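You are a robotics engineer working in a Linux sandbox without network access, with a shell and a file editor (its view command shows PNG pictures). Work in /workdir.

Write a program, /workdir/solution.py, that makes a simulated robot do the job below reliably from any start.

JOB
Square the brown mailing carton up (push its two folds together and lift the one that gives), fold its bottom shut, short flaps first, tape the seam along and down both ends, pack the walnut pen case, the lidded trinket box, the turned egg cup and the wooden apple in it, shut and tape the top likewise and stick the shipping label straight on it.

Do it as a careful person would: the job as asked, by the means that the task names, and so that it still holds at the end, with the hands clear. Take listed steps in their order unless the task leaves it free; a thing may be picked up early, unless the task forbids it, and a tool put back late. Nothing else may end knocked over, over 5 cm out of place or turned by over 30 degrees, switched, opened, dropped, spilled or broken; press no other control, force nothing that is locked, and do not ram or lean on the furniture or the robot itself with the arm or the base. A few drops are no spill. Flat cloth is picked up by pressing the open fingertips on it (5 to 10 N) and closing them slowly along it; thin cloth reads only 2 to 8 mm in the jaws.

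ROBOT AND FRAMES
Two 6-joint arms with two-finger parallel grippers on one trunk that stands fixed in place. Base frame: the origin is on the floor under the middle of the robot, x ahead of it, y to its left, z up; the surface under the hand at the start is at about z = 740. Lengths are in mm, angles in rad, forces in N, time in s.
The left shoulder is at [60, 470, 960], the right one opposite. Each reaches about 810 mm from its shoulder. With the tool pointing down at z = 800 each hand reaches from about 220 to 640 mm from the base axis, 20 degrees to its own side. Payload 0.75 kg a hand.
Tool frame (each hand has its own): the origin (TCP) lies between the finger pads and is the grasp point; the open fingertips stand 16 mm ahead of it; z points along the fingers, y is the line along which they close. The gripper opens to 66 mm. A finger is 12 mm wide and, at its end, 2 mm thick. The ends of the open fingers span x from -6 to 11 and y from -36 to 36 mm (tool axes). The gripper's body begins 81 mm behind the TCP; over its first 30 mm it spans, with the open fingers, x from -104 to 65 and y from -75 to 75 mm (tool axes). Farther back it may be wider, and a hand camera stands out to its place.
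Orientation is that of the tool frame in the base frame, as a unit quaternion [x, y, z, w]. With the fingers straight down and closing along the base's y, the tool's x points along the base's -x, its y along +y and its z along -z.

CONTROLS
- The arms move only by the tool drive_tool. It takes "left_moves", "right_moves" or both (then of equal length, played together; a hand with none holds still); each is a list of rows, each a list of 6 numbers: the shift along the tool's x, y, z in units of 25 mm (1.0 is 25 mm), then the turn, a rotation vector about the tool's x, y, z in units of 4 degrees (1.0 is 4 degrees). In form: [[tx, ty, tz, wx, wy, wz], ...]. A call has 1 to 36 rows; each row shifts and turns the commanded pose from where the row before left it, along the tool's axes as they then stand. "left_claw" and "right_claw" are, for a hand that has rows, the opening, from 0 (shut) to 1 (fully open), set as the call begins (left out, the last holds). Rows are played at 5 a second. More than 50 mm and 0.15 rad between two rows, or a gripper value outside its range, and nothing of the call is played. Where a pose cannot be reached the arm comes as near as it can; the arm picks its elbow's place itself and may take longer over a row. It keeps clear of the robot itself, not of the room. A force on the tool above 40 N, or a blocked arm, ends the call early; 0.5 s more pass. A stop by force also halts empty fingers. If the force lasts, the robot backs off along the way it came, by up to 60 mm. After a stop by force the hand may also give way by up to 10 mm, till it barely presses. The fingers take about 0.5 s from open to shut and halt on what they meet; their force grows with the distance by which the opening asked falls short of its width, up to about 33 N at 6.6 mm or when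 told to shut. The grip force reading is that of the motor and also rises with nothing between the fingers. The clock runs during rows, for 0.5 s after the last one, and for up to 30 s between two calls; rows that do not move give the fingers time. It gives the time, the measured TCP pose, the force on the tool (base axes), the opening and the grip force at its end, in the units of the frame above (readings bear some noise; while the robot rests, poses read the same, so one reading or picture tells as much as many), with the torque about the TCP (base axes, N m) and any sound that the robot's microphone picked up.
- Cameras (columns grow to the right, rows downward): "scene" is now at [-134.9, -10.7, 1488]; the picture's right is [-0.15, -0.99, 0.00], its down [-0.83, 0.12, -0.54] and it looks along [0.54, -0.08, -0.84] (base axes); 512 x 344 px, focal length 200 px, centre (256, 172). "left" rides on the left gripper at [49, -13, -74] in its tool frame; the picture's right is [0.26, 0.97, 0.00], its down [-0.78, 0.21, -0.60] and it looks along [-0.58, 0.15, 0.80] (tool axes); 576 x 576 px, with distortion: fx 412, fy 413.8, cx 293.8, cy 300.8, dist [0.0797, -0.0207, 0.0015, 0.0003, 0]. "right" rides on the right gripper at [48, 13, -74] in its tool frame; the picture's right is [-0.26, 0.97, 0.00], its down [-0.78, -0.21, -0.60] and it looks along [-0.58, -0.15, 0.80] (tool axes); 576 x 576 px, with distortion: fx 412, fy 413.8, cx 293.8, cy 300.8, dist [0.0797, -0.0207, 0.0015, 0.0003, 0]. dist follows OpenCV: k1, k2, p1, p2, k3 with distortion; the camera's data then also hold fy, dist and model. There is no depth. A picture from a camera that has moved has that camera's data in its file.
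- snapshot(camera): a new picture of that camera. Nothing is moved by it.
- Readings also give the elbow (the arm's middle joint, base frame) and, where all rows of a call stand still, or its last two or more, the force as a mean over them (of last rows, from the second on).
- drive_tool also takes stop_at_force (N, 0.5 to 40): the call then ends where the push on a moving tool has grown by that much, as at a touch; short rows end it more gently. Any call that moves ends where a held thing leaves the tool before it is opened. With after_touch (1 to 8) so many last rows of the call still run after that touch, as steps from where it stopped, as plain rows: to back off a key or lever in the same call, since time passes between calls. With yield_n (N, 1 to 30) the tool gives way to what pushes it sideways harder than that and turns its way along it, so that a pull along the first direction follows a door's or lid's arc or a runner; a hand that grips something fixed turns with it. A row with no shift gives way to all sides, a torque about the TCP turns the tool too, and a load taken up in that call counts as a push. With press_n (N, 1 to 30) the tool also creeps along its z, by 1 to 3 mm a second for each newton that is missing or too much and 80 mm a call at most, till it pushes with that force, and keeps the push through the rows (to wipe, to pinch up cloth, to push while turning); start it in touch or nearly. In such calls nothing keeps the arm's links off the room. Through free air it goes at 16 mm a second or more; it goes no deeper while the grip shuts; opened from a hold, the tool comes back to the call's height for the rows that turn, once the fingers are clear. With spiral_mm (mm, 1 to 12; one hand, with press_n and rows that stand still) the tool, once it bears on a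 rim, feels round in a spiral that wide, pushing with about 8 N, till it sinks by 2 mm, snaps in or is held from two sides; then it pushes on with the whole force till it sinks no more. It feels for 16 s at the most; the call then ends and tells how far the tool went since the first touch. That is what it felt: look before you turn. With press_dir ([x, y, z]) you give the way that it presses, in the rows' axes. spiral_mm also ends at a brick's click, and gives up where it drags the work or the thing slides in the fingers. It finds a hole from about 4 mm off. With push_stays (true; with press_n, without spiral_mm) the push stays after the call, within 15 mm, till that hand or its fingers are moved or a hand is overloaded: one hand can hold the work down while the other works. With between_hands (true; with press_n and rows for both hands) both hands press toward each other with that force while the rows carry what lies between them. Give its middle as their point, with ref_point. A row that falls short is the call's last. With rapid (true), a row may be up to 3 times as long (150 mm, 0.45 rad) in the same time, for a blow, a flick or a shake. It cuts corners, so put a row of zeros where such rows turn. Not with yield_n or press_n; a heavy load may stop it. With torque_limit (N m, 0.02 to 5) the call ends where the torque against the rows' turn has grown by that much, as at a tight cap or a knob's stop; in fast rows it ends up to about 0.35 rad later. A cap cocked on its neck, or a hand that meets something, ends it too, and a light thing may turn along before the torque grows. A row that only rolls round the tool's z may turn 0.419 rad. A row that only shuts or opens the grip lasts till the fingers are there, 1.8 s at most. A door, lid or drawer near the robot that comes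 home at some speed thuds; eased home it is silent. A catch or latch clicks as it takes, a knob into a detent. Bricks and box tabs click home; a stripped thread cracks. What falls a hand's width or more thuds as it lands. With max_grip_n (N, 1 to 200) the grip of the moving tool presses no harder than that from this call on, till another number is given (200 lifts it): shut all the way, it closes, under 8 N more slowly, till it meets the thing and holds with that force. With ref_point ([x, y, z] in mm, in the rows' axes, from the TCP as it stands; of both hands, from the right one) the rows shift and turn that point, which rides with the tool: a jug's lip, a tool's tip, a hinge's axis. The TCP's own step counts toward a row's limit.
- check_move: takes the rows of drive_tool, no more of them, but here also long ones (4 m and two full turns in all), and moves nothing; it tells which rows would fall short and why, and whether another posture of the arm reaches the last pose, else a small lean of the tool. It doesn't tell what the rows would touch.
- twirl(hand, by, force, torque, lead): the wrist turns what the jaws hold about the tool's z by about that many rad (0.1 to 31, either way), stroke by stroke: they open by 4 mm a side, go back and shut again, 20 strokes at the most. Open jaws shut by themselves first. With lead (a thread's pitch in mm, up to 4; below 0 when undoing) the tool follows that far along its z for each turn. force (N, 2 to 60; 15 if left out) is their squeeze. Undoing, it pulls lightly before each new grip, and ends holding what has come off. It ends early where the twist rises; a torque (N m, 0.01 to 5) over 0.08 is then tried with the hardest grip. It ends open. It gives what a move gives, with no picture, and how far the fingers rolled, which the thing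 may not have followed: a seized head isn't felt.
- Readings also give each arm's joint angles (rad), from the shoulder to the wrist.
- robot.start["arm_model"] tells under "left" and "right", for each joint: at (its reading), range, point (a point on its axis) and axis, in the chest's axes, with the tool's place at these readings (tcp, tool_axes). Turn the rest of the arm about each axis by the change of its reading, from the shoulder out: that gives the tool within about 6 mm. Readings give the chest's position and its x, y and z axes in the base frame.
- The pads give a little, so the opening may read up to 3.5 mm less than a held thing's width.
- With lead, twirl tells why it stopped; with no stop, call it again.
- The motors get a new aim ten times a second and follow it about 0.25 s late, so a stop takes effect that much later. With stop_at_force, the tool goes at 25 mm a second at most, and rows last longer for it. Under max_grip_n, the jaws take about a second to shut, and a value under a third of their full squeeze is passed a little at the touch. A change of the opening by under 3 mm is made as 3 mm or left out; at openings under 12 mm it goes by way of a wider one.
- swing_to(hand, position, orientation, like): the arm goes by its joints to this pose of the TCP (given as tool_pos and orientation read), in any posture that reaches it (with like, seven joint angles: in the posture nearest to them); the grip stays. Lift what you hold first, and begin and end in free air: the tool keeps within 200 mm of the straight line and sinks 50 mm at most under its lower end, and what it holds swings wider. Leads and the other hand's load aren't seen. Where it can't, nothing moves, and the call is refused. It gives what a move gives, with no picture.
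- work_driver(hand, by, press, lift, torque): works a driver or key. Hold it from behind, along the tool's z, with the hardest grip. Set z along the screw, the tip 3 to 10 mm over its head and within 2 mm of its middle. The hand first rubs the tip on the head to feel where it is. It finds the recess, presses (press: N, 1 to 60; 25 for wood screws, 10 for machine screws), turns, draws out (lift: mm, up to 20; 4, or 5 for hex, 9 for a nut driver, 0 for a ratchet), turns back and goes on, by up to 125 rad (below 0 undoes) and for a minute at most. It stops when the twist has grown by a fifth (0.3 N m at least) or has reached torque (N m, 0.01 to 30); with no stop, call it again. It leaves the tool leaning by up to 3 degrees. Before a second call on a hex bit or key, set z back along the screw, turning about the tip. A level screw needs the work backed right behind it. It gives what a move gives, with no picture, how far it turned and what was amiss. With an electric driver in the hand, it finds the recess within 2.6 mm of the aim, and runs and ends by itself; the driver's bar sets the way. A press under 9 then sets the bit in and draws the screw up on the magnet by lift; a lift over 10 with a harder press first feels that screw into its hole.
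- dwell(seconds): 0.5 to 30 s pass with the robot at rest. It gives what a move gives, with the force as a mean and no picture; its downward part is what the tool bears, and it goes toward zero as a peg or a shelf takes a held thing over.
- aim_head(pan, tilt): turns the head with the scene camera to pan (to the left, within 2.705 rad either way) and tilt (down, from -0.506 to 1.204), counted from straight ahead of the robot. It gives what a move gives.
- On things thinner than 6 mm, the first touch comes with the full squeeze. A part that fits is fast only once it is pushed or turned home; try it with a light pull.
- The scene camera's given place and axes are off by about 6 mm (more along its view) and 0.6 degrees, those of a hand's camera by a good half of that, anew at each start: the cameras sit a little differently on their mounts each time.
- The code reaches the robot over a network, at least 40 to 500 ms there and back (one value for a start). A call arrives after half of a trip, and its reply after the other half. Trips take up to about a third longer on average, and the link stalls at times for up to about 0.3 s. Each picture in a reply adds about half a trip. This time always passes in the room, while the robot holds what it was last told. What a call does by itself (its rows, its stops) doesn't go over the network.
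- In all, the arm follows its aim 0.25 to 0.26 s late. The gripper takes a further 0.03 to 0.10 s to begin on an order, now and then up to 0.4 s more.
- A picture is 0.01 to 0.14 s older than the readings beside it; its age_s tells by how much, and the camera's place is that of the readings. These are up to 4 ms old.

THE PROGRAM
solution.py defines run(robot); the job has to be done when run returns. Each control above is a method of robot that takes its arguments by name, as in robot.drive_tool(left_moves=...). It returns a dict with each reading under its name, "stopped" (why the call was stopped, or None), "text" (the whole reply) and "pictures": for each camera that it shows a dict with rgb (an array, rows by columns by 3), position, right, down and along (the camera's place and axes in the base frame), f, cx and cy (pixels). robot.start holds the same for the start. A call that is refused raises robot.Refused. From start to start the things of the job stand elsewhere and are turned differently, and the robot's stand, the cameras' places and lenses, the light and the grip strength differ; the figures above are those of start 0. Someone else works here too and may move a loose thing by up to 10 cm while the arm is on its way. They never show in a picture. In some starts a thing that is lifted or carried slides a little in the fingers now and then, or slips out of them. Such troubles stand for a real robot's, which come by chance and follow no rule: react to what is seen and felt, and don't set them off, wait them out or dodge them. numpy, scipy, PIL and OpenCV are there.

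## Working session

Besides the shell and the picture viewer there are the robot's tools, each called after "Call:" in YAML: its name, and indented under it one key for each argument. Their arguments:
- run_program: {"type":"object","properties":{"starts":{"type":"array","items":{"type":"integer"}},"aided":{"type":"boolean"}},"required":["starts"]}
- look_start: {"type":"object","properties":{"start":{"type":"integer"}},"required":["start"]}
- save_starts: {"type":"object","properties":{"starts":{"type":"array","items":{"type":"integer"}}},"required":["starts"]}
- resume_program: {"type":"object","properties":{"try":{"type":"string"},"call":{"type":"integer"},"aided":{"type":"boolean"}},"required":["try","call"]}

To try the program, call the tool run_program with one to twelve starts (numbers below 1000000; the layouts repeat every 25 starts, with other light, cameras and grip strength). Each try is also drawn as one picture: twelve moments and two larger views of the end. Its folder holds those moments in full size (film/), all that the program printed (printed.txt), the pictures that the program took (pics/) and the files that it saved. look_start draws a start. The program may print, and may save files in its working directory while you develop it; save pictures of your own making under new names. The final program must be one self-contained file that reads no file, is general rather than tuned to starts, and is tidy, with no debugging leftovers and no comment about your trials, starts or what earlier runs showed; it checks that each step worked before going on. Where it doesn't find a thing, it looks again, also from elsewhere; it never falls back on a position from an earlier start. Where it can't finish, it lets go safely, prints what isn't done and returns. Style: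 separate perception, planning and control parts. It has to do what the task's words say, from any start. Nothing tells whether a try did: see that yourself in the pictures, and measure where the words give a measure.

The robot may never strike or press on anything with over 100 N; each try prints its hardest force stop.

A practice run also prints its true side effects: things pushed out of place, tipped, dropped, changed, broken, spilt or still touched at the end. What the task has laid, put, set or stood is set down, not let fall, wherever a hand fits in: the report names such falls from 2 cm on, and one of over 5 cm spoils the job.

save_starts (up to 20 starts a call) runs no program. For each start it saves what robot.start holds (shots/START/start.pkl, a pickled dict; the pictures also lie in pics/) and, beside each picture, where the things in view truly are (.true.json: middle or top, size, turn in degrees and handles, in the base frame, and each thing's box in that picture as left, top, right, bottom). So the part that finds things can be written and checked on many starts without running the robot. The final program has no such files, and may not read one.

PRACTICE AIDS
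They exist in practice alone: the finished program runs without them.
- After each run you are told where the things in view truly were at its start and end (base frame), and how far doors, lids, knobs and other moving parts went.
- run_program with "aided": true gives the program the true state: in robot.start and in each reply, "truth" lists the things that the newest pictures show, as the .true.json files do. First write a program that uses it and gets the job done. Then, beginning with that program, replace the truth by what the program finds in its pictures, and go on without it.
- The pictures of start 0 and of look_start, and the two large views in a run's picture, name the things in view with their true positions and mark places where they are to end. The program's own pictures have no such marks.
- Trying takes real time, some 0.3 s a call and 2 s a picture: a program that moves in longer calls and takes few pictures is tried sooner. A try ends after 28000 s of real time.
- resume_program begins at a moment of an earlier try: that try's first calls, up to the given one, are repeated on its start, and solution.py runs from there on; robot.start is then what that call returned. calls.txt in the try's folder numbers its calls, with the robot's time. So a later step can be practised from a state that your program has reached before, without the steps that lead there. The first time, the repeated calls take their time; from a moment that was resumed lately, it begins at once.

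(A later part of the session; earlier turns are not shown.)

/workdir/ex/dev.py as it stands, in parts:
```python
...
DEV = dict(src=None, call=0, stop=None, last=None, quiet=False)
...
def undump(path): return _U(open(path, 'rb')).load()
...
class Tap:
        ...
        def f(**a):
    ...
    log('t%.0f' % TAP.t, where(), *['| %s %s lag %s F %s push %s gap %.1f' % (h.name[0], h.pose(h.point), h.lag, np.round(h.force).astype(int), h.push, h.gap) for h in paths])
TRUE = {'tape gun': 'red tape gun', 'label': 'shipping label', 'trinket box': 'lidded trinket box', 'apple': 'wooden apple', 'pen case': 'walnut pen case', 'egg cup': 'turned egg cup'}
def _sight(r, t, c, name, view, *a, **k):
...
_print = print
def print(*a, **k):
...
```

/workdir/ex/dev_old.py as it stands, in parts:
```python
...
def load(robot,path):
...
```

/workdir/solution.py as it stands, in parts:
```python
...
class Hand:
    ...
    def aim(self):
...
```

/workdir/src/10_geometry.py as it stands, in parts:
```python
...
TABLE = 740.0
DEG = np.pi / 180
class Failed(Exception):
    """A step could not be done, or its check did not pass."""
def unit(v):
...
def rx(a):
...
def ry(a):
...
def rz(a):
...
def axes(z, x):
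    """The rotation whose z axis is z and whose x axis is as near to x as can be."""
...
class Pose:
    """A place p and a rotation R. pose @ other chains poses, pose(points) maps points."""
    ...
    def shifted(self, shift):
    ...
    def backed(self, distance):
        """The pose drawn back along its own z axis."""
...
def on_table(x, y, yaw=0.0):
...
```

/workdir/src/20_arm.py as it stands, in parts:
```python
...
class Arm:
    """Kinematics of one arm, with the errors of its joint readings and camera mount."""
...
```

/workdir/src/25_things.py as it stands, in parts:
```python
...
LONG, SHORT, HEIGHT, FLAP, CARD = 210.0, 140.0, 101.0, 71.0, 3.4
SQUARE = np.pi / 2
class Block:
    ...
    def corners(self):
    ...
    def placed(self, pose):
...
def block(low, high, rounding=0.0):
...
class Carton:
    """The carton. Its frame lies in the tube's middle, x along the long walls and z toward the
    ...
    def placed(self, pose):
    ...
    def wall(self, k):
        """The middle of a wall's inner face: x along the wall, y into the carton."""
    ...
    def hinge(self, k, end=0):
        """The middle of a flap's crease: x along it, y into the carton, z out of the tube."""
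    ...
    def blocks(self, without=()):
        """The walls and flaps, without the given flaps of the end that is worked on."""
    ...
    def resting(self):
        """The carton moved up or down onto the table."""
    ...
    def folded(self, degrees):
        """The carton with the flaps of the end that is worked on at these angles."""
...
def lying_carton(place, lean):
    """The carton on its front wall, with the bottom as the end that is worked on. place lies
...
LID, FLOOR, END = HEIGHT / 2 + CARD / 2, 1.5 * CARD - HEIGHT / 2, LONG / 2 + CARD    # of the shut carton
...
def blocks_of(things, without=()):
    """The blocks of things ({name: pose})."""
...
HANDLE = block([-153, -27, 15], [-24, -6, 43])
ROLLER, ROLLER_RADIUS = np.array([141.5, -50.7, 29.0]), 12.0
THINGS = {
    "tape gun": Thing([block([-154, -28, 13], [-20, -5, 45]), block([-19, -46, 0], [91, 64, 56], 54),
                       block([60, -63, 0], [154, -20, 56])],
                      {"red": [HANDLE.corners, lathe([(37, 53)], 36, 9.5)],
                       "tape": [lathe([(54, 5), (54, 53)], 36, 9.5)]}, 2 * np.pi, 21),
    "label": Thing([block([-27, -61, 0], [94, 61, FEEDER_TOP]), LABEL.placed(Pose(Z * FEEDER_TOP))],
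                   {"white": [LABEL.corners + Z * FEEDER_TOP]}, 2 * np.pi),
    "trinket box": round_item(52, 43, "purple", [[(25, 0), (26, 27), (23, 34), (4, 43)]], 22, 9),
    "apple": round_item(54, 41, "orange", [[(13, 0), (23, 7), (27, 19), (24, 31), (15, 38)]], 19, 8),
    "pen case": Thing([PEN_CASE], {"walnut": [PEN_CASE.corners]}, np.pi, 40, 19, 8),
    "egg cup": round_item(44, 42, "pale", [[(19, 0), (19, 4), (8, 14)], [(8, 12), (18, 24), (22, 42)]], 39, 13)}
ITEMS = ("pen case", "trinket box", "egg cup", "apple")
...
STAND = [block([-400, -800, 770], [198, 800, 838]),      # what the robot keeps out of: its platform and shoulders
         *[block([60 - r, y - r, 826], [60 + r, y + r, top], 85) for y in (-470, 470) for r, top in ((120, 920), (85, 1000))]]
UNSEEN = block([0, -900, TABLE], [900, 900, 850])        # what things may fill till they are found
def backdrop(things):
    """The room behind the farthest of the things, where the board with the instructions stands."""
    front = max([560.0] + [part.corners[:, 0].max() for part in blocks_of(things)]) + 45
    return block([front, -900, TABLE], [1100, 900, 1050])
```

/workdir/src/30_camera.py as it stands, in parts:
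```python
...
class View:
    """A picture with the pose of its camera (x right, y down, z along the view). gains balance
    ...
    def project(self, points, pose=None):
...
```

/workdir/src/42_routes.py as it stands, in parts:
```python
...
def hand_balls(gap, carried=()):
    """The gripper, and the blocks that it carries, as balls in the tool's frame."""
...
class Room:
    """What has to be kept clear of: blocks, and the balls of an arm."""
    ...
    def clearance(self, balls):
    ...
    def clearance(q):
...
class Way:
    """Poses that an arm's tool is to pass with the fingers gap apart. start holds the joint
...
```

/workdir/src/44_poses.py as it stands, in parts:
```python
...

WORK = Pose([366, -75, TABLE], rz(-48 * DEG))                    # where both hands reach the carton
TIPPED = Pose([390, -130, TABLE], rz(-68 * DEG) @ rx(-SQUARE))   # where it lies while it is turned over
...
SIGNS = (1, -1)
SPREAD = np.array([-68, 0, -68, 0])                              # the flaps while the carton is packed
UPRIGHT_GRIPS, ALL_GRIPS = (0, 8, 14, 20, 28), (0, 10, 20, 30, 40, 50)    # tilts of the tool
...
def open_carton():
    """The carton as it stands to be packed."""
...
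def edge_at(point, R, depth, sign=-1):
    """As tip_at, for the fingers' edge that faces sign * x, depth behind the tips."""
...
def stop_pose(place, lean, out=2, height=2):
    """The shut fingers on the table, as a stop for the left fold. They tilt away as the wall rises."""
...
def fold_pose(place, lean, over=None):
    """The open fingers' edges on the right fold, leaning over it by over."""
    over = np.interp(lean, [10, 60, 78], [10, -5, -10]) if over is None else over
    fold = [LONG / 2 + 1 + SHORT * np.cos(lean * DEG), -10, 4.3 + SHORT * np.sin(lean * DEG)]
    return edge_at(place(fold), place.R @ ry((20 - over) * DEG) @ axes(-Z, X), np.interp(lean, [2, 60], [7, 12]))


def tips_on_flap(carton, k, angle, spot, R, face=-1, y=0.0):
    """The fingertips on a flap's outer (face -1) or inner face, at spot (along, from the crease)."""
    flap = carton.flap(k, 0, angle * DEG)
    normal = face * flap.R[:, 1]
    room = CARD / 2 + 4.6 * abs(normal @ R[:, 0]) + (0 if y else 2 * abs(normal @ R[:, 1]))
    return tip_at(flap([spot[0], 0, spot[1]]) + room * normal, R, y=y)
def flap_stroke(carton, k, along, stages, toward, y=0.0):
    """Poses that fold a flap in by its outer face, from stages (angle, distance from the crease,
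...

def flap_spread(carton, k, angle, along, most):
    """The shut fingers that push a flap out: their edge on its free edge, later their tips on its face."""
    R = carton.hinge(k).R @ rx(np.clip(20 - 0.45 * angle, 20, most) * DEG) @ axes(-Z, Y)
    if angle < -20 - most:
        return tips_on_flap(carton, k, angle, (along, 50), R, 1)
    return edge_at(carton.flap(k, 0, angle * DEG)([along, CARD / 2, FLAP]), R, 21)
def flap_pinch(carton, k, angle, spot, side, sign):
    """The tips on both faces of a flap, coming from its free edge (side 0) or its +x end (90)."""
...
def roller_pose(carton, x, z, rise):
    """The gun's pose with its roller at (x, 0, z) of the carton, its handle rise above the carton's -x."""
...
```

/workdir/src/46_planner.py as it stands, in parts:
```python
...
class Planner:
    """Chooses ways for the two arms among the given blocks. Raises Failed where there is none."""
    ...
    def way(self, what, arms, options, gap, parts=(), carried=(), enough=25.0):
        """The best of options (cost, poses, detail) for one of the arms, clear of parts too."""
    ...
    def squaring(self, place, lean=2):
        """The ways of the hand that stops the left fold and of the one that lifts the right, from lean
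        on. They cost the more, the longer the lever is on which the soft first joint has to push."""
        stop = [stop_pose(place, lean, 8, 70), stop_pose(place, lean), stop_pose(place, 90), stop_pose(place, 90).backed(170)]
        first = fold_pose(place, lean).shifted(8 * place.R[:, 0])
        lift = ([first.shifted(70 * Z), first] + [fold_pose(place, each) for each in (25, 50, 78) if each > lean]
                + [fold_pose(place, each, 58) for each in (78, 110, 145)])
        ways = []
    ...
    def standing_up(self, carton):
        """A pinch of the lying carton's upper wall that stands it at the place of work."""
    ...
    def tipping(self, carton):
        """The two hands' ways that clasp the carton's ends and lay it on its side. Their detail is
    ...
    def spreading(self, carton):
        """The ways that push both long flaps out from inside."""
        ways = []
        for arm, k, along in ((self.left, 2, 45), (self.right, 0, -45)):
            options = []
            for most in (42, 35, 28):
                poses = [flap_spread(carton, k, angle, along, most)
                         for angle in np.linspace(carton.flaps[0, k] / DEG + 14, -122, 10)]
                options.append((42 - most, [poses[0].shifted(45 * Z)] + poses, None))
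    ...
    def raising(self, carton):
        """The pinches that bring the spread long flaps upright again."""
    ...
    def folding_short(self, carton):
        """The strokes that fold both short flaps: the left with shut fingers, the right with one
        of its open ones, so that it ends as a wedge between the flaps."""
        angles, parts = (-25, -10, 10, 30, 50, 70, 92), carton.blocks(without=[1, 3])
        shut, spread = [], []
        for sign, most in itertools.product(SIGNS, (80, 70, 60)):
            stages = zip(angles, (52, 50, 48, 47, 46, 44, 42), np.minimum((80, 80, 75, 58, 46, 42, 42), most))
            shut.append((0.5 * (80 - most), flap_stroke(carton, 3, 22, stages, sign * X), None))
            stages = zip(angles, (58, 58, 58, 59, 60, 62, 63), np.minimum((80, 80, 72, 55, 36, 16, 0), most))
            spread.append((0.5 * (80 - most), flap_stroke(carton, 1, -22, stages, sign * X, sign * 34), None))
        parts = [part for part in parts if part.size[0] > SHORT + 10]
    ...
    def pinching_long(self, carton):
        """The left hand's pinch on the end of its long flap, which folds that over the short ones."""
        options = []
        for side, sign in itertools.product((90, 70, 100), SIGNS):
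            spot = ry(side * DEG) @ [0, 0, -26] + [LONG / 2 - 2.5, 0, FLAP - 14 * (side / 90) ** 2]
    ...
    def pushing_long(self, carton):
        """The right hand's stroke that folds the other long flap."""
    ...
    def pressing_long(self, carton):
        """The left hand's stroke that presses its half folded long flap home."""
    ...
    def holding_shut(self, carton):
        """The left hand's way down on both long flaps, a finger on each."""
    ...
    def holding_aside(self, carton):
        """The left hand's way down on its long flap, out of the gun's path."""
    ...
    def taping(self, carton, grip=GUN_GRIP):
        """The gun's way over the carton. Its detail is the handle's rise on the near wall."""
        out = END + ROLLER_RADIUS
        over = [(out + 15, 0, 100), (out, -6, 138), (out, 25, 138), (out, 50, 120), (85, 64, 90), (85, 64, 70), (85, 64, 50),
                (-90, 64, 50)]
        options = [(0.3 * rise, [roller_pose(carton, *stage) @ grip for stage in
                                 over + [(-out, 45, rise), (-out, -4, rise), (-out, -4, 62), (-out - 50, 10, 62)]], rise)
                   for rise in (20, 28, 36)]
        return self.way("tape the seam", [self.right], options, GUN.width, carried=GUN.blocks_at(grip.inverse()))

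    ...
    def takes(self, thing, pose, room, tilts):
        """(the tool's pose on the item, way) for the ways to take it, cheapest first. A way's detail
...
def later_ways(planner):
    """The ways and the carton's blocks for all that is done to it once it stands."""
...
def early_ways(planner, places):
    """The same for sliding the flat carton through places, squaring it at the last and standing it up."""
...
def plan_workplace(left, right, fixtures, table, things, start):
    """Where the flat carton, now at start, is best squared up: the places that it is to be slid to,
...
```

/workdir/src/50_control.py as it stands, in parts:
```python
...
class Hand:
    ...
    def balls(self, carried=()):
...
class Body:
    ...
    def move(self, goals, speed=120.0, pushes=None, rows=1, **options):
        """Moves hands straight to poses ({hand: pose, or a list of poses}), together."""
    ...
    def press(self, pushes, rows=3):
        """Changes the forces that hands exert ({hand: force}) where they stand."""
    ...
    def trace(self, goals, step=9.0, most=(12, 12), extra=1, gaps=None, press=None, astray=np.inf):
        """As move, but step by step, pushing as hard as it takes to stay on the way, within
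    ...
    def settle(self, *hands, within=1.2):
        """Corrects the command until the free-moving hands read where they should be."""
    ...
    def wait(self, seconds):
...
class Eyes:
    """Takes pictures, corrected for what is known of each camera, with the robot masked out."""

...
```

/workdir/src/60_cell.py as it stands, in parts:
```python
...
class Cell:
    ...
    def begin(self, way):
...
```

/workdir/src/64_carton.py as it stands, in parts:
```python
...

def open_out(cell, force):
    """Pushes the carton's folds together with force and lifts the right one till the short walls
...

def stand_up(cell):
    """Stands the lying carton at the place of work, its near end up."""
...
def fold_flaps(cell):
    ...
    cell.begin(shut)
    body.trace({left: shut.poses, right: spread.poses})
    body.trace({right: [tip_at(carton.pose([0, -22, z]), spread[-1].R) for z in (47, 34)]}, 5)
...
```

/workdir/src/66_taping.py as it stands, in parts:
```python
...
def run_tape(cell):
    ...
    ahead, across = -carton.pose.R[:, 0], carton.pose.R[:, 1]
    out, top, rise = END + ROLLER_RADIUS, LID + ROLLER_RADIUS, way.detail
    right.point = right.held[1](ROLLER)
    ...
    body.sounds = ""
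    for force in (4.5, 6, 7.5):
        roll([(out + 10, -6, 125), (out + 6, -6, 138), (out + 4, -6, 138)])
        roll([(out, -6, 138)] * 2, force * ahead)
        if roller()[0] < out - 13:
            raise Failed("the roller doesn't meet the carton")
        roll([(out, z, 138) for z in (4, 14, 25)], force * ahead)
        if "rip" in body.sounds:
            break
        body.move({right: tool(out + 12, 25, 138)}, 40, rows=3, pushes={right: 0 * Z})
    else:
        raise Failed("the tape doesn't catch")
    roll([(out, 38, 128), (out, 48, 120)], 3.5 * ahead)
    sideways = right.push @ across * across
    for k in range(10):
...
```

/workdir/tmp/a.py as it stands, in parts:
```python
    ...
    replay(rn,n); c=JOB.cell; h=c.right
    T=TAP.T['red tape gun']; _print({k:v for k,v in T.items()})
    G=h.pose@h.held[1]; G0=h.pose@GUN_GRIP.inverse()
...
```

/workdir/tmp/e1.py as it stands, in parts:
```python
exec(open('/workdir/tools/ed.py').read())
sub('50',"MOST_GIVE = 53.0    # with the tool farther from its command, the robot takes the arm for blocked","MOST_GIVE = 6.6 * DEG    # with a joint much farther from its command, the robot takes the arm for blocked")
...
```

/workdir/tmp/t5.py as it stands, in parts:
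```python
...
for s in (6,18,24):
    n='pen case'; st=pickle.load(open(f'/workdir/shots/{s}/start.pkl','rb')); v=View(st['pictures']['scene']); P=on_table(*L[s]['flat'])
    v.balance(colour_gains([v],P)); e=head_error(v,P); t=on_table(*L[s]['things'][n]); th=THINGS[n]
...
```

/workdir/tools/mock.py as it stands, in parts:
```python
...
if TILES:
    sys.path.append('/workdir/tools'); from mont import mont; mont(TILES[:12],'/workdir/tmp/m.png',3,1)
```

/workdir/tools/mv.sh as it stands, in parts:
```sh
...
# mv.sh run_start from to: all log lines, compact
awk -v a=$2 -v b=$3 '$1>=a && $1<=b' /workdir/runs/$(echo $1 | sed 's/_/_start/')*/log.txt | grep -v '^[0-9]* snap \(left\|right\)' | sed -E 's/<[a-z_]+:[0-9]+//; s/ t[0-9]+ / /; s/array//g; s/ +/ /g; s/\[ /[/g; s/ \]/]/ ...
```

```bash
cd /workdir && tools/mv.sh 066_2 320 337 | grep -v TRACK | cut -c1-140 | tail -7; cat > tmp/e2.py <<'E'
exec(open('/workdir/tools/ed.py').read())
sub('25',"((120, 920), (85, 1000))","((115, 920), (85, 1000))")
# ---- squaring
sub('44',"""    over = np.interp(lean, [10, 60, 78], [10, -5, -10]) if over is None else over
    fold = [LONG / 2 + 1 + SHORT * np.cos(lean * DEG), -10, 4.3 + SHORT * np.sin(lean * DEG)]
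    return edge_at(place(fold), place.R @ ry((20 - over) * DEG) @ axes(-Z, X), np.interp(lean, [2, 60], [7, 12]))
""","""    over = np.interp(lean, [10, 60, 78], [10, -5, -10]) if over is None else over
    fold = [LONG / 2 + 1 + SHORT * np.cos(lean * DEG), -10, 4.3 + SHORT * np.sin(lean * DEG)]
    depth = np.interp(lean, [2, 60, 85, 112], [7, 12, 12, 28])
    return edge_at(place(fold), place.R @ ry((20 - over) * DEG) @ axes(-Z, X), depth)


def overfold_pose(place, lean):
    \"\"\"The same from above, to fold the carton beyond square.\"\"\"
    return fold_pose(place, lean, np.interp(lean, [107, 142, 158], [55, 62, 72]))
""")
sub('44','''"""The open fingers' edges on the right fold, leaning over it by over."""''','''"""The open fingers' edges on the right fold, leaning over it by over. About square they slip
    down over it, which holds the carton on the table."""''')
sub('46',"[fold_pose(place, each, 58) for each in (78, 110, 145)]","[overfold_pose(place, each) for each in (78, 110, 145)]")
sub('46',"stop = [stop_pose(place, lean, 8, 70), stop_pose(place, lean), stop_pose(place, 90), stop_pose(place, 90).backed(170)]",
 "stop = [stop_pose(place, lean, 18, 70), stop_pose(place, lean), stop_pose(place, 90), stop_pose(place, 90).backed(170)]")
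s=open(glob.glob('/workdir/src/64*')[0]).read() if (glob:=__import__('glob')) else 0
a=s.index('def open_out'); b=s.index('def stand_up')
s=s[:a]+'''def open_out(cell):
    """Pushes the carton's folds together and lifts the right one till the short walls stand at 78
    degrees. Returns with both hands on it."""
    body, left, right = cell.body, cell.left, cell.right
    for look in (True, False):
        place, first = cell.carton.place, min(cell.carton.lean / DEG, 77)
        stop, lift = cell.planner().squaring(cell.carton.place, cell.carton.lean / DEG)
        cell.begin(stop)
        cell.begin(lift)
        if look:
            cell.track(left, right)
    along = place.R[:, 0]

    def raise_fold(leans, push, speed):
        leans = [lean for lean in leans if lean > first - 1]
        if leans:
            diagonal = unit(place.R @ (LONG * X + SHORT * ry(-leans[-1] * DEG)[:, 0]))
            body.move({left: [stop_pose(place, lean) for lean in leans], right: [fold_pose(place, lean) for lean in leans]},
                      speed, rows=4, pushes={left: max(push - 3, 0.8 * push) * along - 8 * Z, right: -push * diagonal})

    def gives():
        for leans, push in (([2], 6), ([2], 13), ([7], 13)):
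            raise_fold(leans, push, 20)
        before = right.pose.p
        for lean, push in ((7, 24), (10, 24), (14, 22), (18, 18), (22, 14), (26, 11), (30, 8)):
            raise_fold([lean], push, 15)
        if first > 8 or 8 < (before - right.pose.p) @ along < 45:
            return True
        raise_fold([22, 14, 7, 2], 6, 30)
        return False

    body.move({left: stop_pose(place, first, 8, 15), right: lift[1].shifted(14 * Z)})
    body.settle(left, right)
    body.move({left: stop_pose(place, first, 8), right: lift[1].shifted(2 * Z)}, 40)
    body.move({left: stop[1], right: lift[1].shifted(-5 * along)}, 20)
    body.settle(right, within=0.6)
    body.press({left: -8 * Z}, 4)
    if not (gives() or gives()):
        body.press({left: 0 * Z, right: 0 * Z}, 5)
        body.move({left: [stop_pose(place, first, 18, 4), stop[0]], right: [lift[1].shifted(8 * along), lift[0]]}, 40)
        raise Failed("neither fold gives")
    raise_fold([35, 40, 45, 50], 5, 40)
    raise_fold([57, 64, 71, 78], 3, 40)


def overfold(cell, last):
    """Goes on from open_out: rolls the right fingers on top of the fold, folds the carton on to
    the lean last (degrees) and lets it spring back."""
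    body, left, right, place = cell.body, cell.left, cell.right, cell.carton.place

    def inward(lean, force):
        return {right: -force * place.R @ ry(-lean * DEG)[:, 0]}

    def arc(start, end, count):
        return [overfold_pose(place, lean) for lean in np.linspace(start, end, count)]

    body.move({right: [fold_pose(place, 76, over) for over in (-10, 10, 30, 50)]}, 100, pushes=inward(55, 4))
    body.move({right: arc(79, 79, 1)}, 20, rows=4, pushes=inward(76, 14))
    body.move({right: arc(81, 87, 3)}, 30, pushes=inward(84, 14))
    body.press({left: 0 * Z})
    body.move({left: [left.aim.shifted(10 * Z - 8 * place.R[:, 0]), left.aim.backed(170)]})
    body.move({right: arc(89, 112, 8)}, 30)
    body.move({right: arc(116, last, 7)}, 40, pushes={right: 0 * Z})
    body.wait(8)
    body.move({right: arc(last, 100, 6) + [fold_pose(place, lean, over).shifted(up * Z) for lean, over, up
                                           in ((90, 45, 4), (75, 35, 12), (70, 35, 70))]}, 40)
    cell.carton = lying_carton(place @ Pose([-20, 0, 0]), SQUARE)


def square_up(cell):
    """Opens the flat carton out and folds it so far over that it springs back to square."""
    lean, fold_to = track_lean(cell), 142
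    for _ in range(3):
        if lean < 85:
            open_out(cell)
            overfold(cell, fold_to)
            lean = track_lean(cell)
            fold_to = min(fold_to + (91 - lean) * (lean > 60), 158)
    if abs(lean - 90) > 10:
        raise Failed("the carton doesn't come square")


'''+s[b:]
open(glob.glob('/workdir/src/64*')[0],'w').write(s)
# ---- short flaps
sub('46','''so that it ends as a wedge between the flaps."""''','''so that it ends as a wedge between the flaps. They are offset so as to
        push the tube square."""''')
sub('46',"shut, spread = [], []\n","shut, spread, offset = [], [], np.clip(1.2 * (90 - carton.lean / DEG), -6, 6)\n")
sub('46',"(52, 50, 48, 47, 46, 44, 42)","(51, 51, 51, 51, 48, 45, 42)")
sub('46',"(58, 58, 58, 59, 60, 62, 63)","(51, 51, 51, 51, 56, 61, 63)")
sub('46',"flap_stroke(carton, 3, 22, ","flap_stroke(carton, 3, offset + 22, ")
sub('46',"flap_stroke(carton, 1, -22, ","flap_stroke(carton, 1, offset - 22, ")
sub('64',"body.trace({left: shut.poses, right: spread.poses})","body.settle(left, right)\n    body.trace({left: shut.poses, right: spread.poses}, astray=12)")
# ---- spreading
sub('46','''        """The ways that push both long flaps out from inside."""
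        ways = []
        for arm, k, along in ((self.left, 2, 45), (self.right, 0, -45)):
            options = []
            for most in (42, 35, 28):
                poses = [flap_spread(carton, k, angle, along, most)
                         for angle in np.linspace(carton.flaps[0, k] / DEG + 14, -122, 10)]''','''        """The ways that push both long flaps out from inside."""
        ways = []
        for arm, k, along in ((self.left, 2, 25), (self.right, 0, -25)):
            options = []
            for most in (42, 35, 28):
                poses = [flap_spread(carton, k, angle, along, most)
                         for angle in np.linspace(carton.flaps[0, k] / DEG + 14, -122, 10)]''')
# ---- taping
sub('46','''        """The gun's way over the carton. Its detail is the handle's rise on the near wall."""
        out = END + ROLLER_RADIUS
        over = [(out + 15, 0, 100), (out, -6, 138), (out, 25, 138), (out, 50, 120), (85, 64, 90), (85, 64, 70), (85, 64, 50),
                (-90, 64, 50)]
        options = [(0.3 * rise, [roller_pose(carton, *stage) @ grip for stage in
                                 over + [(-out, 45, rise), (-out, -4, rise), (-out, -4, 62), (-out - 50, 10, 62)]], rise)
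                   for rise in (20, 28, 36)]
''','''        """The gun's way over the carton. Its detail is the handle's rise on the far wall and on the near
        one. The more squarely the handle points at a wall, the harder the fingers can press the roller on."""
        out, options = END + ROLLER_RADIUS, []
        for far, near in itertools.product((160, 148, 138), (20, 28, 36)):
            stages = [(out + 15, 6, 110), (out, 0, far), (out, 25, far), (out, 50, 120), (85, 64, 90), (85, 64, 70), (85, 64, 50),
                      (-90, 64, 50), (-out, 45, near), (-out, -4, near), (-out, -4, 62), (-out - 50, 10, 62)]
            if roller_pose(carton, *stages[1])(ROLL)[2] > TABLE + ROLL_RADIUS:
                options.append((0.3 * near + 0.5 * (160 - far), [roller_pose(carton, *stage) @ grip for stage in stages], (far, near)))
''')
sub('25',"ROLLER, ROLLER_RADIUS = np.array([141.5, -50.7, 29.0]), 12.0\n","ROLLER, ROLLER_RADIUS = np.array([141.5, -50.7, 29.0]), 12.0\nROLL, ROLL_RADIUS = np.array([36, 9.5, 29.0]), 54.0\n")
sub('66',"out, top, rise = END + ROLLER_RADIUS, LID + ROLLER_RADIUS, way.detail","out, top, (far, rise) = END + ROLLER_RADIUS, LID + ROLLER_RADIUS, way.detail")
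sub('66','''    for force in (4.5, 6, 7.5):
        roll([(out + 10, -6, 125), (out + 6, -6, 138), (out + 4, -6, 138)])
        roll([(out, -6, 138)] * 2, force * ahead)
        if roller()[0] < out - 13:
            raise Failed("the roller doesn't meet the carton")
        roll([(out, z, 138) for z in (4, 14, 25)], force * ahead)
        if "rip" in body.sounds:
            break
        body.move({right: tool(out + 12, 25, 138)}, 40, rows=3, pushes={right: 0 * Z})
    else:
        raise Failed("the tape doesn't catch")
    roll([(out, 38, 128), (out, 48, 120)], 3.5 * ahead)
''','''    body.press({left: left.push * [1, 1, 0] - 16 * Z}, 2)
    for force, low in ((7, 0), (9, -5), (11, -7)):
        roll([(out + 10, 4, far - 15), (out + 6, 2, far), (out + 4, 0, far)])
        roll([(out, low, far)] * 2, force * ahead)
        roll([(out, z, far) for z in (6, 15, 25)], (force - 2) * ahead)
        if "rip" in body.sounds:
            break
        body.move({right: tool(out + 12, 25, far)}, 40, rows=3, pushes={right: 0 * Z})
    else:
        raise Failed("the tape doesn't catch")
    roll([(out, 32, far - 12), (out, 40, 128), (out, 48, 120)], 4 * ahead)
''')
E
python3 tmp/e2.py && cat > tmp/p.py <<'E'
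import glob
exec(''.join(open(f).read() for f in sorted(glob.glob('/workdir/src/*.py'))))
P=Planner(Arm('left'),Arm('right'),STAND+[block([605,-900,TABLE],[1100,900,1050])])
P2=Planner(Arm('left'),Arm('right'),STAND+[block([700,-900,TABLE],[1100,900,1050])])
for w in later_ways(P)[0]: print(w.arm.name, round(w.room), w.cost, w.detail if isinstance(w.detail,tuple) else '')
for pl in (P,P2):
  for pose in (WORK, Pose([352,-88,TABLE],rz(-43*DEG))):
    for c in (Carton(pose).resting(), Carton(pose).folded(90).over().placed(pose).resting()):
        w=pl.taping(c); print(round(c.pose.p[2]),round(w.room),w.detail,end=' | ')
  print()
for w in early_ways(P,[on_table(400,-165,-88*DEG)])[0]: print(w.arm.name, round(w.room), w.cost)
E
python3 tmp/p.py
```

```text
331 trace:1869| l [299 -28 947] lag [-0 -0 -3] F [-1 0 8] push [0 -0 -4] gap 37
332 trace:1869| l [298 -29 941] lag [0 0 -4] F [0 0 8] push [0 -0 -7] gap 37
333 trace:1869| l [298 -29 933] lag [-0 -0 -3] F [0 -2 10] push [0 -0 -10] gap 33
334 trace:1869| l [298 -29 931] lag [-0 -0 -0] F [0 -3 14] push [0 -0 -12] gap 33
335 trace:1869| l [298 -29 930] lag [-0 -0 -0] F [1 -2 14] push [0 -0 -12] gap 33
335 WAY take the tape gun room 16 cost 0 right
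337 begin:1961| r [396 -533 876] lag [0 -2 2] F [1 1 2] gap 49Traceback (most recent call last):
  File "/workdir/tmp/p.py", line 5, in <module>
    for w in later_ways(P)[0]: print(w.arm.name, round(w.room), w.cost, w.detail if isinstance(w.detail,tuple) else '')
             ~~~~~~~~~~^^^
  File "<string>", line 1597, in later_ways
  File "<string>", line 1410, in spreading
  File "<string>", line 1333, in way
Failed: there is no room or reach to spread the flaps
```

```bash
cd /workdir && cat > tmp/p2.py <<'E'
import glob
exec(''.join(open(f).read() for f in sorted(glob.glob('/workdir/src/*.py'))))
L,R=Arm('left'),Arm('right')
c=open_carton()
for arm,k,s in ((L,2,1),(R,0,-1)):
  for along in (45,35,25,10):
    o=[]
    for last in (-122,-115):
      for most in (42,35,28,20):
        poses=[flap_spread(c,k,a,s*along,most) for a in np.linspace(14,last,10)]
        w=Way(arm,[poses[0].shifted(45*Z)]+poses,0,hand_balls(0),Room(STAND+c.blocks(without=[k])))
        o.append(round(w.room))
    print(arm.name,along,o)
E
python3 tmp/p2.py
```

```text
left 45 [25, 25, 25, 25, 25, 25, 25, 25]
left 35 [3, 3, 3, 3, 3, 3, 3, 3]
left 25 [-1000, -1000, -1000, -1000, -1000, -1000, -1000, -1000]
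left 10 [-1000, -1000, -1000, -1000, -1000, -1000, -1000, -1000]
right 45 [-2, 4, 11, 18, 4, 10, 15, 20]
right 35 [0, 7, 14, 22, 5, 11, 18, 25]
right 25 [1, 11, 18, 26, 7, 14, 21, 29]
right 10 [1, 13, 19, 33, 7, 13, 21, 35]
```

```bash
cd /workdir && cat > tmp/e3.py <<'E'
exec(open('/workdir/tools/ed.py').read())
sub('44','''def flap_spread(carton, k, angle, along, most):
    """The shut fingers that push a flap out: their edge on its free edge, later their tips on its face."""
    R = carton.hinge(k).R @ rx(np.clip(20 - 0.45 * angle, 20, most) * DEG) @ axes(-Z, Y)
    if angle < -20 - most:
''','''def flap_spread(carton, k, angle, along):
    """The shut fingers that push a flap out: their edge on its free edge, later their tips on its face."""
    R = carton.hinge(k).R @ rx(np.interp(-angle, [0, 49, 75, 120], [20, 42, 42, 24]) * DEG) @ axes(-Z, Y)
    if angle < -62:
''')
sub('46','''        for arm, k, along in ((self.left, 2, 25), (self.right, 0, -25)):
            options = []
            for most in (42, 35, 28):
                poses = [flap_spread(carton, k, angle, along, most)
                         for angle in np.linspace(carton.flaps[0, k] / DEG + 14, -122, 10)]
                options.append((42 - most, [poses[0].shifted(45 * Z)] + poses, None))
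            ways.append(self.way("spread the flaps", [arm], options, 0, carton.blocks(without=[k])))
''','''        for arm, k, sign in ((self.left, 2, 1), (self.right, 0, -1)):
            options = []
            for along in (45, 55, 35, 20):
                poses = [flap_spread(carton, k, angle, sign * along)
                         for angle in np.linspace(carton.flaps[0, k] / DEG + 14, -120, 10)]
                options.append((0.8 * abs(along - 45), [poses[0].shifted(45 * Z)] + poses, None))
            ways.append(self.way("spread the flaps", [arm], options, 0, carton.blocks(without=[k])))
''')
E
python3 tmp/e3.py; python3 tmp/p.py
```

```text
Traceback (most recent call last):
  File "/workdir/tmp/p.py", line 5, in <module>
    for w in later_ways(P)[0]: print(w.arm.name, round(w.room), w.cost, w.detail if isinstance(w.detail,tuple) else '')
             ~~~~~~~~~~^^^
  File "<string>", line 1598, in later_ways
  File "<string>", line 1448, in pinching_long
  File "<string>", line 1333, in way
Failed: there is no room or reach to pinch the long flap
```

```bash
cd /workdir && cat > tmp/p2.py <<'E'
import glob
exec(''.join(open(f).read() for f in sorted(glob.glob('/workdir/src/*.py'))))
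np.set_printoptions(precision=0,suppress=True,linewidth=200)
L,R=Arm('left'),Arm('right')
for pose in (WORK,Pose([352,-88,TABLE],rz(-43*DEG)),Pose([380,-70,TABLE],rz(-48*DEG))):
 carton=Carton(pose).folded(90).over().placed(pose).resting()
 for side, sign in itertools.product((90, 70, 50,100), SIGNS):
    spot = ry(side * DEG) @ [0, 0, -26] + [LONG / 2 - 2.5, 0, FLAP - 14 * (side / 90) ** 2]
    poses = [flap_pinch(carton, 2, angle, spot[::2], side, sign) for angle in [*np.linspace(0, 62, 9), 40]]
    w=Way(L,[poses[0].backed(45)] + poses + [poses[-1].backed(45)],24,hand_balls(24),Room(STAND))
    if w.balls:
        B=np.concatenate(w.balls); c=[Room(STAND).clearance(b[None]) for b in B]; k=int(np.argmin(c))
        print(side,sign,round(w.room),divmod(k,len(w.balls[0])),B[k],round(c[k]))
    else: print(side,sign,round(w.room))
E
python3 tmp/p2.py
```

```text
90 1 -10 (9, 36) [189. 159. 868.  40.] -10
90 -1 -9 (11, 23) [207.  91. 840.  18.] -9
70 1 -1 (9, 27) [215.  27. 834.  18.] -1
70 -1 -7 (9, 18) [209.  14. 841.  18.] -7
50 1 -2
50 -1 -3
100 1 -28 (11, 36) [192. 217. 850.  40.] -28
100 -1 -23 (11, 36) [187. 214. 855.  40.] -23
90 1 -28 (11, 22) [186.  71. 828.  18.] -28
90 -1 -19 (9, 18) [197.  17. 826.  18.] -19
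70 1 -22 (9, 27) [193.   0. 834.  18.] -22
70 -1 -18 (9, 23) [198.  14. 827.  18.] -18
50 1 -21 (9, 22) [188.   1. 835.  18.] -21
50 -1 -15 (9, 23) [188. -14. 841.  18.] -15
100 1 -28 (11, 36) [153. 187. 850.  40.] -28
100 -1 -24 (9, 36) [174. 147. 854.  40.] -24
90 1 -10 (9, 36) [203. 164. 868.  40.] -10
90 -1 -7 (9, 36) [198. 159. 871.  40.] -7
70 1 12 (11, 22) [204.  81. 867.  18.] 12
70 -1 7 (9, 18) [223.  19. 841.  18.] 7
50 1 -8
50 -1 -9
100 1 -8
100 -1 -22 (11, 36) [201. 219. 855.  40.] -22
```

```bash
cd /workdir && for r in 066_2 066_8 059_4; do tools/lg.sh $r 100 480 "TRACK \(fold_fl\|hold_sh\|run_tape\|check_t\|tip_over\|stand_up\)" | cut -c1-120 | sed -E 's/<[a-z_]+:[0-9]+//'; done
```

```text
220 TRACK stand_up:2431 [ 405.6 -118.1 813.4] yaw -95.6 lean 91.6 [0. 0. 0. 0.] err [ 1.4 2.5 -0.3] spread 
234 TRACK stand_up:2446 [363.4 -69.7 861.8] yaw -48.2 lean 86.8 [0. 0. 0. 0.] err [0.4 0.6 0.8] spread 0.0 
237 TRACK fold_flaps:2512 [363.5 -69.8 861.8] yaw -48.2 lean 86.8 [-1. 0. 0. 0.] err [0.4 0.6 0.8] spread 0
268 TRACK fold_flaps:2521 [359.4 -69.6 861.8] yaw -47.3 lean 86.8 [-1. 98. 0. 98.] err [0.1 1. 0.8] spread 
284 TRACK fold_flaps:2532 [359.4 -68.8 861.8] yaw -47.2 lean 86.9 [-1. 88. 62. 88.] err [0.6 1.1 0.8] sprea
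308 TRACK fold_flaps:2542 [362.1 -68.2 861.8] yaw -47.1 lean 91.4 [50. 88. 38. 88.] err [0.8 1.2 0.8] sprea
325 TRACK hold_shut:2552 [351.5 -78.8 861.8] yaw -43.1 lean 90.4 [50. 88. 48. 88.] err [1.2 1.5 0.8] spread 0.
357 TRACK run_tape:2572 [353.3 -79.3 861.8] yaw -42.5 lean 90.0 [90. 90. 90. 90.] err [ 1.7 -1. 0.8] spread 1.
422 TRACK check_tape:2645 [352. -77.4 861.8] yaw -42.8 lean 90.0 [90. 90. 90. 90.] err [2.3 0.1 0.8] spread 0.
431 TRACK tip_over:2453 [351.8 -77.3 861.8] yaw -42.7 lean 90.0 [90. 90. 90. 90.] err [2.1 0.1 0.8] spread 
454 TRACK tip_over:2469 [ 386. -131.3 813.4] yaw -65.9 lean 90.0 [0. 0. 0. 0.] err [2. 2.2 0.1] spread 0.0 
457 TRACK stand_up:2431 [ 386. -131.3 813.4] yaw -65.9 lean 90.0 [0. 0. 0. 0.] err [2. 2.2 0.1] spread 0.0 
475 TRACK stand_up:2446 [365.9 -73.7 792.2] yaw -48.5 lean 90.0 [0. 0. 0. 0.] err [0.1 1.5 0.2] spread 0.0 
244 TRACK stand_up:2431 [ 392.5 -100. 813.4] yaw -81.7 lean 91.8 [0. 0. 0. 0.] err [-1. 0.8 -0.3] spread 0.
262 TRACK stand_up:2446 [365.5 -72.4 861.8] yaw -47.9 lean 87.9 [0. 0. 0. 0.] err [-1.1 0. 0.8] spread 0.0 
265 TRACK fold_flaps:2512 [365.5 -72.6 861.8] yaw -47.8 lean 88.0 [3. 0. 1. 0.] err [-0.9 -0.3 0.8] spread 
296 TRACK fold_flaps:2521 [361.8 -72.4 861.8] yaw -48.0 lean 87.0 [ 3. 98. 1. 98.] err [-4. -0. 0.8] spread
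313 TRACK fold_flaps:2532 [358.6 -75.8 861.8] yaw -49.2 lean 88.5 [ 3. 88. 62. 88.] err [-1.4 1.5 0. ] spre
337 TRACK fold_flaps:2542 [361.7 -77.8 861.8] yaw -48.3 lean 91.3 [50. 88. 38. 88.] err [-2.4 0.1 0.8] spre
354 TRACK hold_shut:2552 [349.4 -88.5 861.8] yaw -43.7 lean 90.0 [50. 88. 48. 88.] err [-2.5 1.3 0.8] spread 0
383 TRACK run_tape:2572 [351.3 -89.5 861.8] yaw -43.0 lean 90.0 [90. 90. 90. 90.] err [-1. -0.9 0.8] spread 1.
264 TRACK hold_shut:2435 [351.8 -80.6 861.8] yaw -45.7 lean 90.5 [50. 88. 48. 88.] err [1.4 0.3 0.8] spread 0.
293 TRACK run_tape:2455 [352.3 -81.5 861.8] yaw -45.1 lean 90.0 [90. 90. 90. 90.] err [ 2.2 -1. 0.8] spread 0.
363 TRACK check_tape:2525 [350.9 -80.3 861.8] yaw -45.2 lean 90.0 [90. 90. 90. 90.] err [1.5 0.2 0.8] spread 0
372 TRACK tip_over:2338 [350.9 -80.5 861.8] yaw -45.3 lean 90.0 [90. 90. 90. 90.] err [1.5 0.1 0.8] spread 
392 TRACK tip_over:2354 [ 385.1 -135.5 813.4] yaw -66.6 lean 90.0 [0. 0. 0. 0.] err [1.6 0.3 0.3] spread 0.
395 TRACK stand_up:2316 [ 385.1 -135.4 813.4] yaw -66.6 lean 90.0 [0. 0. 0. 0.] err [1.6 0.3 0.3] spread 0.
415 TRACK stand_up:2331 [363.3 -75.1 792.2] yaw -48.0 lean 90.0 [0. 0. 0. 0.] err [ 0.4 -0.6 0.2] spread 0.
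```

```bash
cd /workdir && python3 - <<'E'
exec(open('/workdir/tools/ed.py').read())
sub('46','''            for along in (45, 55, 35, 20):''','''            for along in (55, 65, 45, 35):''')
sub('46','''0.8 * abs(along - 45)''','''0.6 * abs(along - 55)''')
sub('46','''itertools.product((90, 70, 100), SIGNS)''','''itertools.product((90, 80, 70, 60), SIGNS)''')
E
cat > tmp/p2.py <<'E'
import glob,sys
exec(''.join(open(f).read() for f in sorted(glob.glob('/workdir/src/*.py'))))
P=Planner(Arm('left'),Arm('right'),STAND+[block([640,-900,TABLE],[1100,900,1050])])
def rooms(f):
    try: w=f()
    except Failed: return [-9]*(2 if f.__name__=='two' else 1)
    return [round(x.room) for x in (w if isinstance(w,(list,tuple)) else [w])]
res=[]
for x,y,yaw in itertools.product((366,378,390,402),(-75,-60,-45,-30),(-42,-48,-55)):
    WORK=Pose([x,y,TABLE],rz(yaw*DEG))
    up,down=open_carton(),Carton(WORK).resting()
    tipped = down.folded(90).placed(TIPPED).resting()
    row=[]
    for c in (up,down):
        d=c.placed(c.pose.shifted([-4,0,0])); e=c.placed(c.pose.shifted([-13,-10,0]))
        r=[]
        if c is up:
            r+=rooms(lambda:P.standing_up(tipped.over()))+[min(rooms(lambda:P.spreading(c))),min(rooms(lambda:P.raising(c.folded(SPREAD))))]
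        else: r+=[min(rooms(lambda:P.tipping(e.folded(90))))]
        r+=[min(rooms(lambda:P.folding_short(c)))]+rooms(lambda:P.pinching_long(d))+rooms(lambda:P.pushing_long(d))+rooms(lambda:P.pressing_long(d))+rooms(lambda:P.holding_shut(e))+rooms(lambda:P.holding_aside(e))+rooms(lambda:P.taping(e))
        row.append(r)
    res.append((min(row[0]),min(row[1]),x,y,yaw,row))
print('up: stand spread raise short pinch push press hold aside tape | down: tip short pinch ...')
for r in sorted(res,key=lambda r:-min(r[:2]))[:10]: print(*r)
print([r for r in res if r[2:5]==(366,-75,-48)])
E
time python3 tmp/p2.py
```

```text
up: stand spread raise short pinch push press hold aside tape | down: tip short pinch ...
4 8 378 -75 -48 [[4, 18, 10, 8, 7, 49, 48, 60, 56, 11], [11, 8, 26, 48, 26, 60, 44, 18]]
4 8 378 -60 -48 [[4, 18, 10, 8, 7, 54, 56, 60, 57, 11], [11, 8, 47, 51, 42, 60, 55, 18]]
4 6 390 -75 -48 [[4, 22, 10, 8, 13, 46, 40, 60, 51, 6], [13, 8, 54, 43, 13, 56, 34, 6]]
-9 4 366 -75 -42 [[4, 13, 15, 8, -9, 31, 56, 60, 58, -9], [11, 8, 32, 29, 38, 60, 60, 4]]
-9 8 366 -75 -48 [[4, 11, 10, 8, -9, 51, 54, 60, 56, -9], [11, 8, 33, 53, 35, 60, 53, 28]]
-9 3 366 -75 -55 [[4, 8, 2, -9, 7, 60, 32, 60, 45, 11], [11, 8, 49, 60, 3, 60, 26, 34]]
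-9 4 366 -60 -42 [[4, 15, 19, 8, -9, 34, 58, 60, 59, -9], [11, 8, 29, 32, 52, 60, 60, 4]]
-9 8 366 -60 -48 [[4, 11, 10, 8, -9, 56, 57, 60, 57, -9], [11, 8, 27, 56, 49, 60, 60, 28]]
-9 -9 366 -60 -55 [[4, 8, 3, -9, 7, 60, 44, 60, 56, 11], [11, -9, 49, 60, 24, 60, 40, 34]]
-9 4 366 -45 -42 [[4, 15, 19, 8, -9, 37, 59, 60, 60, -9], [11, 8, 25, 35, 60, 60, 60, 4]]
[(-9, 8, 366, -75, -48, [[4, 11, 10, 8, -9, 51, 54, 60, 56, -9], [11, 8, 33, 53, 35, 60, 53, 28]])]
real	0m29.514s
user	0m29.013s
sys	0m0.060s
```

```bash
cd /workdir && cat > tmp/b.py <<'E'
import glob,sys,json,pickle
exec(''.join(open(f).read() for f in sorted(glob.glob('/workdir/src/*.py'))))
sys.path.append('/workdir/tools'); from mont import mont
TRUE = {'tape gun': 'red tape gun', 'label': 'shipping label', 'trinket box': 'lidded trinket box', 'apple': 'wooden apple', 'pen case': 'walnut pen case', 'egg cup': 'turned egg cup'}
rows=[]
for s in range(25):
    t={x['name']:x for x in json.load(open(f'/workdir/shots/{s}/pics/000_scene.true.json'))}
    th={n:on_table(*t[k]['centre'][:2],(t[k]['yaw']+90*(n=='label'))*DEG) for n,k in TRUE.items() if k in t}
    rows.append((backdrop(th).corners[:,0].min(),s,len(th)))
print([(round(a),s,n) for a,s,n in sorted(rows)])
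ims=[]
for b,s,n in sorted(rows)[:8]:
    st=pickle.load(open(f'/workdir/shots/{s}/start.pkl','rb')); v=View(st['pictures']['scene'],None,None,1.0)
    xs,ys=np.arange(1000,400,-3.),np.arange(300,-750,-3.)
    G=np.array([[x,y,TABLE] for x in xs for y in ys]); uv=v.project(G).reshape(len(xs),len(ys),2).astype(np.float32)
    im=cv2.remap(np.asarray(st['pictures']['scene']['rgb'])[...,::-1].copy(),uv[...,0],uv[...,1],cv2.INTER_LINEAR)
    r=int((1000-b)/3); cv2.line(im,(0,r),(400,r),(0,255,0),1)
    for x in (700,800): cv2.line(im,(0,int((1000-x)/3)),(20,int((1000-x)/3)),(0,0,255),1)
    cv2.putText(im,f'{s} {b:.0f}',(5,15),0,.5,(0,255,255)); ims.append(im)
mont(ims,'/workdir/tmp/m.png',2,1)
E
python3 tmp/b.py
```

```text
Traceback (most recent call last):
  File "/workdir/tmp/b.py", line 7, in <module>
    t={x['name']:x for x in json.load(open(f'/workdir/shots/{s}/pics/000_scene.true.json'))}
       ~^^^^^^^^
TypeError: string indices must be integers, not 'str'
```

View /workdir/tmp/m.png

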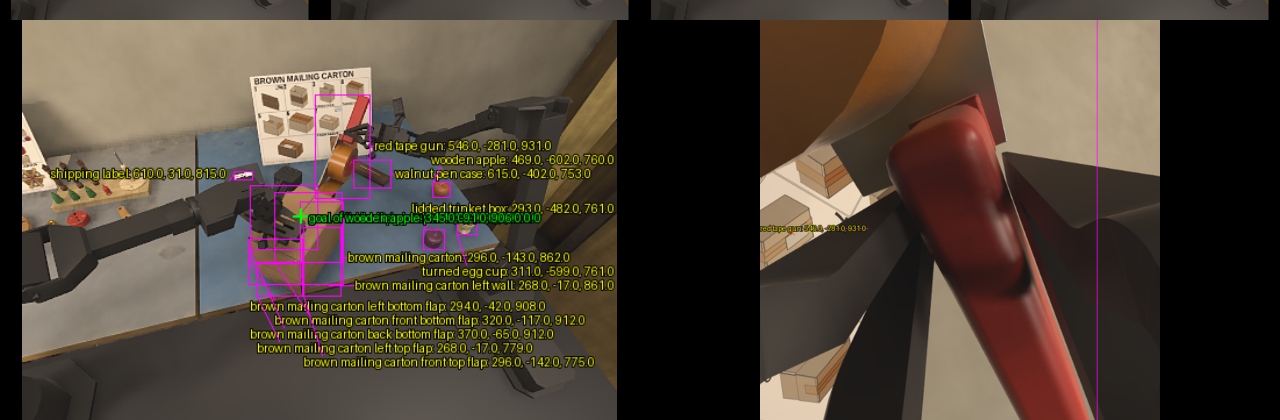

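```bash
cd /workdir && sed -i "s#json.load(open(f'/workdir/shots/{s}/pics/000_scene.true.json'))}#json.load(open(f'/workdir/shots/{s}/pics/000_scene.true.json'))['things']}#" tmp/b.py && python3 tmp/b.py
```

```text
[(655, 22, 6), (674, 18, 5), (700, 7, 5), (721, 5, 6), (725, 3, 5), (736, 10, 6), (737, 16, 5), (738, 24, 5), (740, 23, 6), (742, 20, 5), (742, 6, 6), (742, 15, 5), (749, 11, 6), (750, 2, 5), (754, 0, 5), (754, 4, 6), (755, 8, 5), (765, 13, 6), (771, 17, 5), (790, 19, 6), (793, 9, 5), (795, 21, 6), (797, 1, 6), (809, 14, 5), (821, 12, 5)]
```

View /workdir/tmp/m.png

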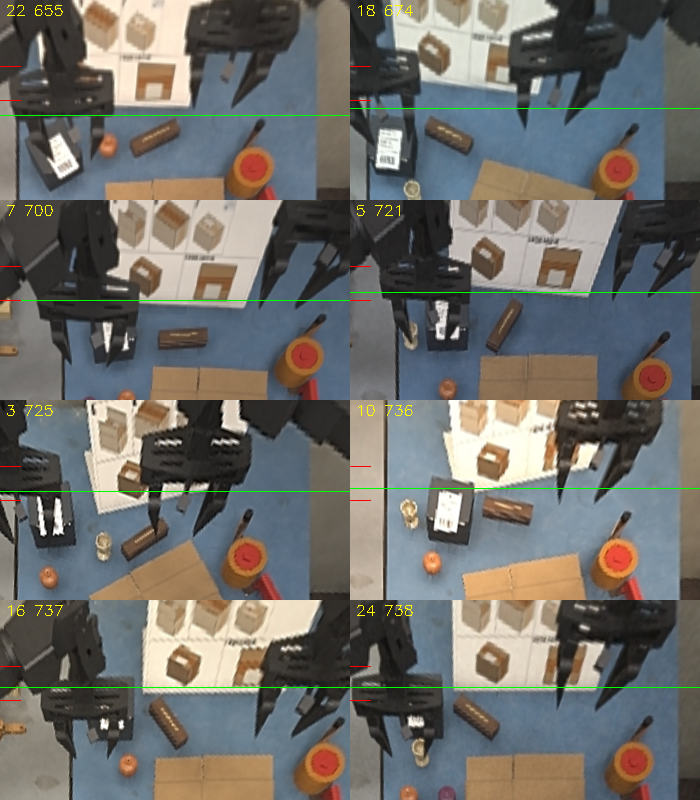

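```bash
cd /workdir && python3 - <<'E'
exec(open('/workdir/tools/ed.py').read())
sub('25','''    """The room behind the farthest of the things, where the board with the instructions stands."""
    front = max([560.0] + [part.corners[:, 0].max() for part in blocks_of(things)]) + 45
    return block([front, -900, TABLE], [1100, 900, 1050])''','''    """The room behind the farthest of the things, where the board with the instructions leans."""
    front = max([600.0] + [part.corners[:, 0].max() for part in blocks_of(things)]) + 35
    return block([0, -900, 0], [400, 900, 330]).placed(Pose([front, 0, TABLE], ry(20 * DEG)))''')
sub('44',"WORK = Pose([366, -75, TABLE]","WORK = Pose([382, -68, TABLE]")
E
cat > tmp/r5.py <<'E'
import os
exec(open('/workdir/tools/rp.py').read())
what,JOB,T,W,t=undump(glob.glob('/workdir/runs/066_start5/ck_01*')[0]) if not globals().__setitem__('TAP',None) else 0
c=JOB.cell
DEV['quiet']=True
fix=STAND+[backdrop(c.things)]
for n,p in c.things.items(): _print(n,p.p,round(p.yaw/DEG))
start=c.carton.place; _print(start.p,start.yaw/DEG)
bare = Planner(c.left.arm, c.right.arm, fix + blocks_of(c.things, ITEMS))
_print([name for name in ITEMS if not any(bare.takes(THINGS[name], c.things[name], Room(bare.blocks), ALL_GRIPS))])
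planner=Planner(c.left.arm, c.right.arm, fix + blocks_of({'label':c.things['label']}))
try: _print([round(w.room) for w in later_ways(planner)[0]])
except Failed as e: _print(e)
try:
    r=plan_workplace(c.left.arm,c.right.arm,fix,c.table,c.things,start); _print([(p.p,p.yaw/DEG) for p in r[0]],r[2])
except Failed as e: _print(e)
E
python3 tmp/r5.py
```

```text
tape gun [ 384.1 -584.6  740. ] 13
label [552.2   1.8 740. ] 0
trinket box [309.8  16.5 740. ] 0
apple [406.7   0.5 740. ] 0
pen case [ 598.9 -165.2  740. ] -30
egg cup [559.6 107.3 740. ] 0
[ 397.8 -196.   740. ] -91.24879842812463
[]
[14, 28, 4, 31, 20, 25, 10, 14, 8, 12, 11]
there is no place to square the carton up
```

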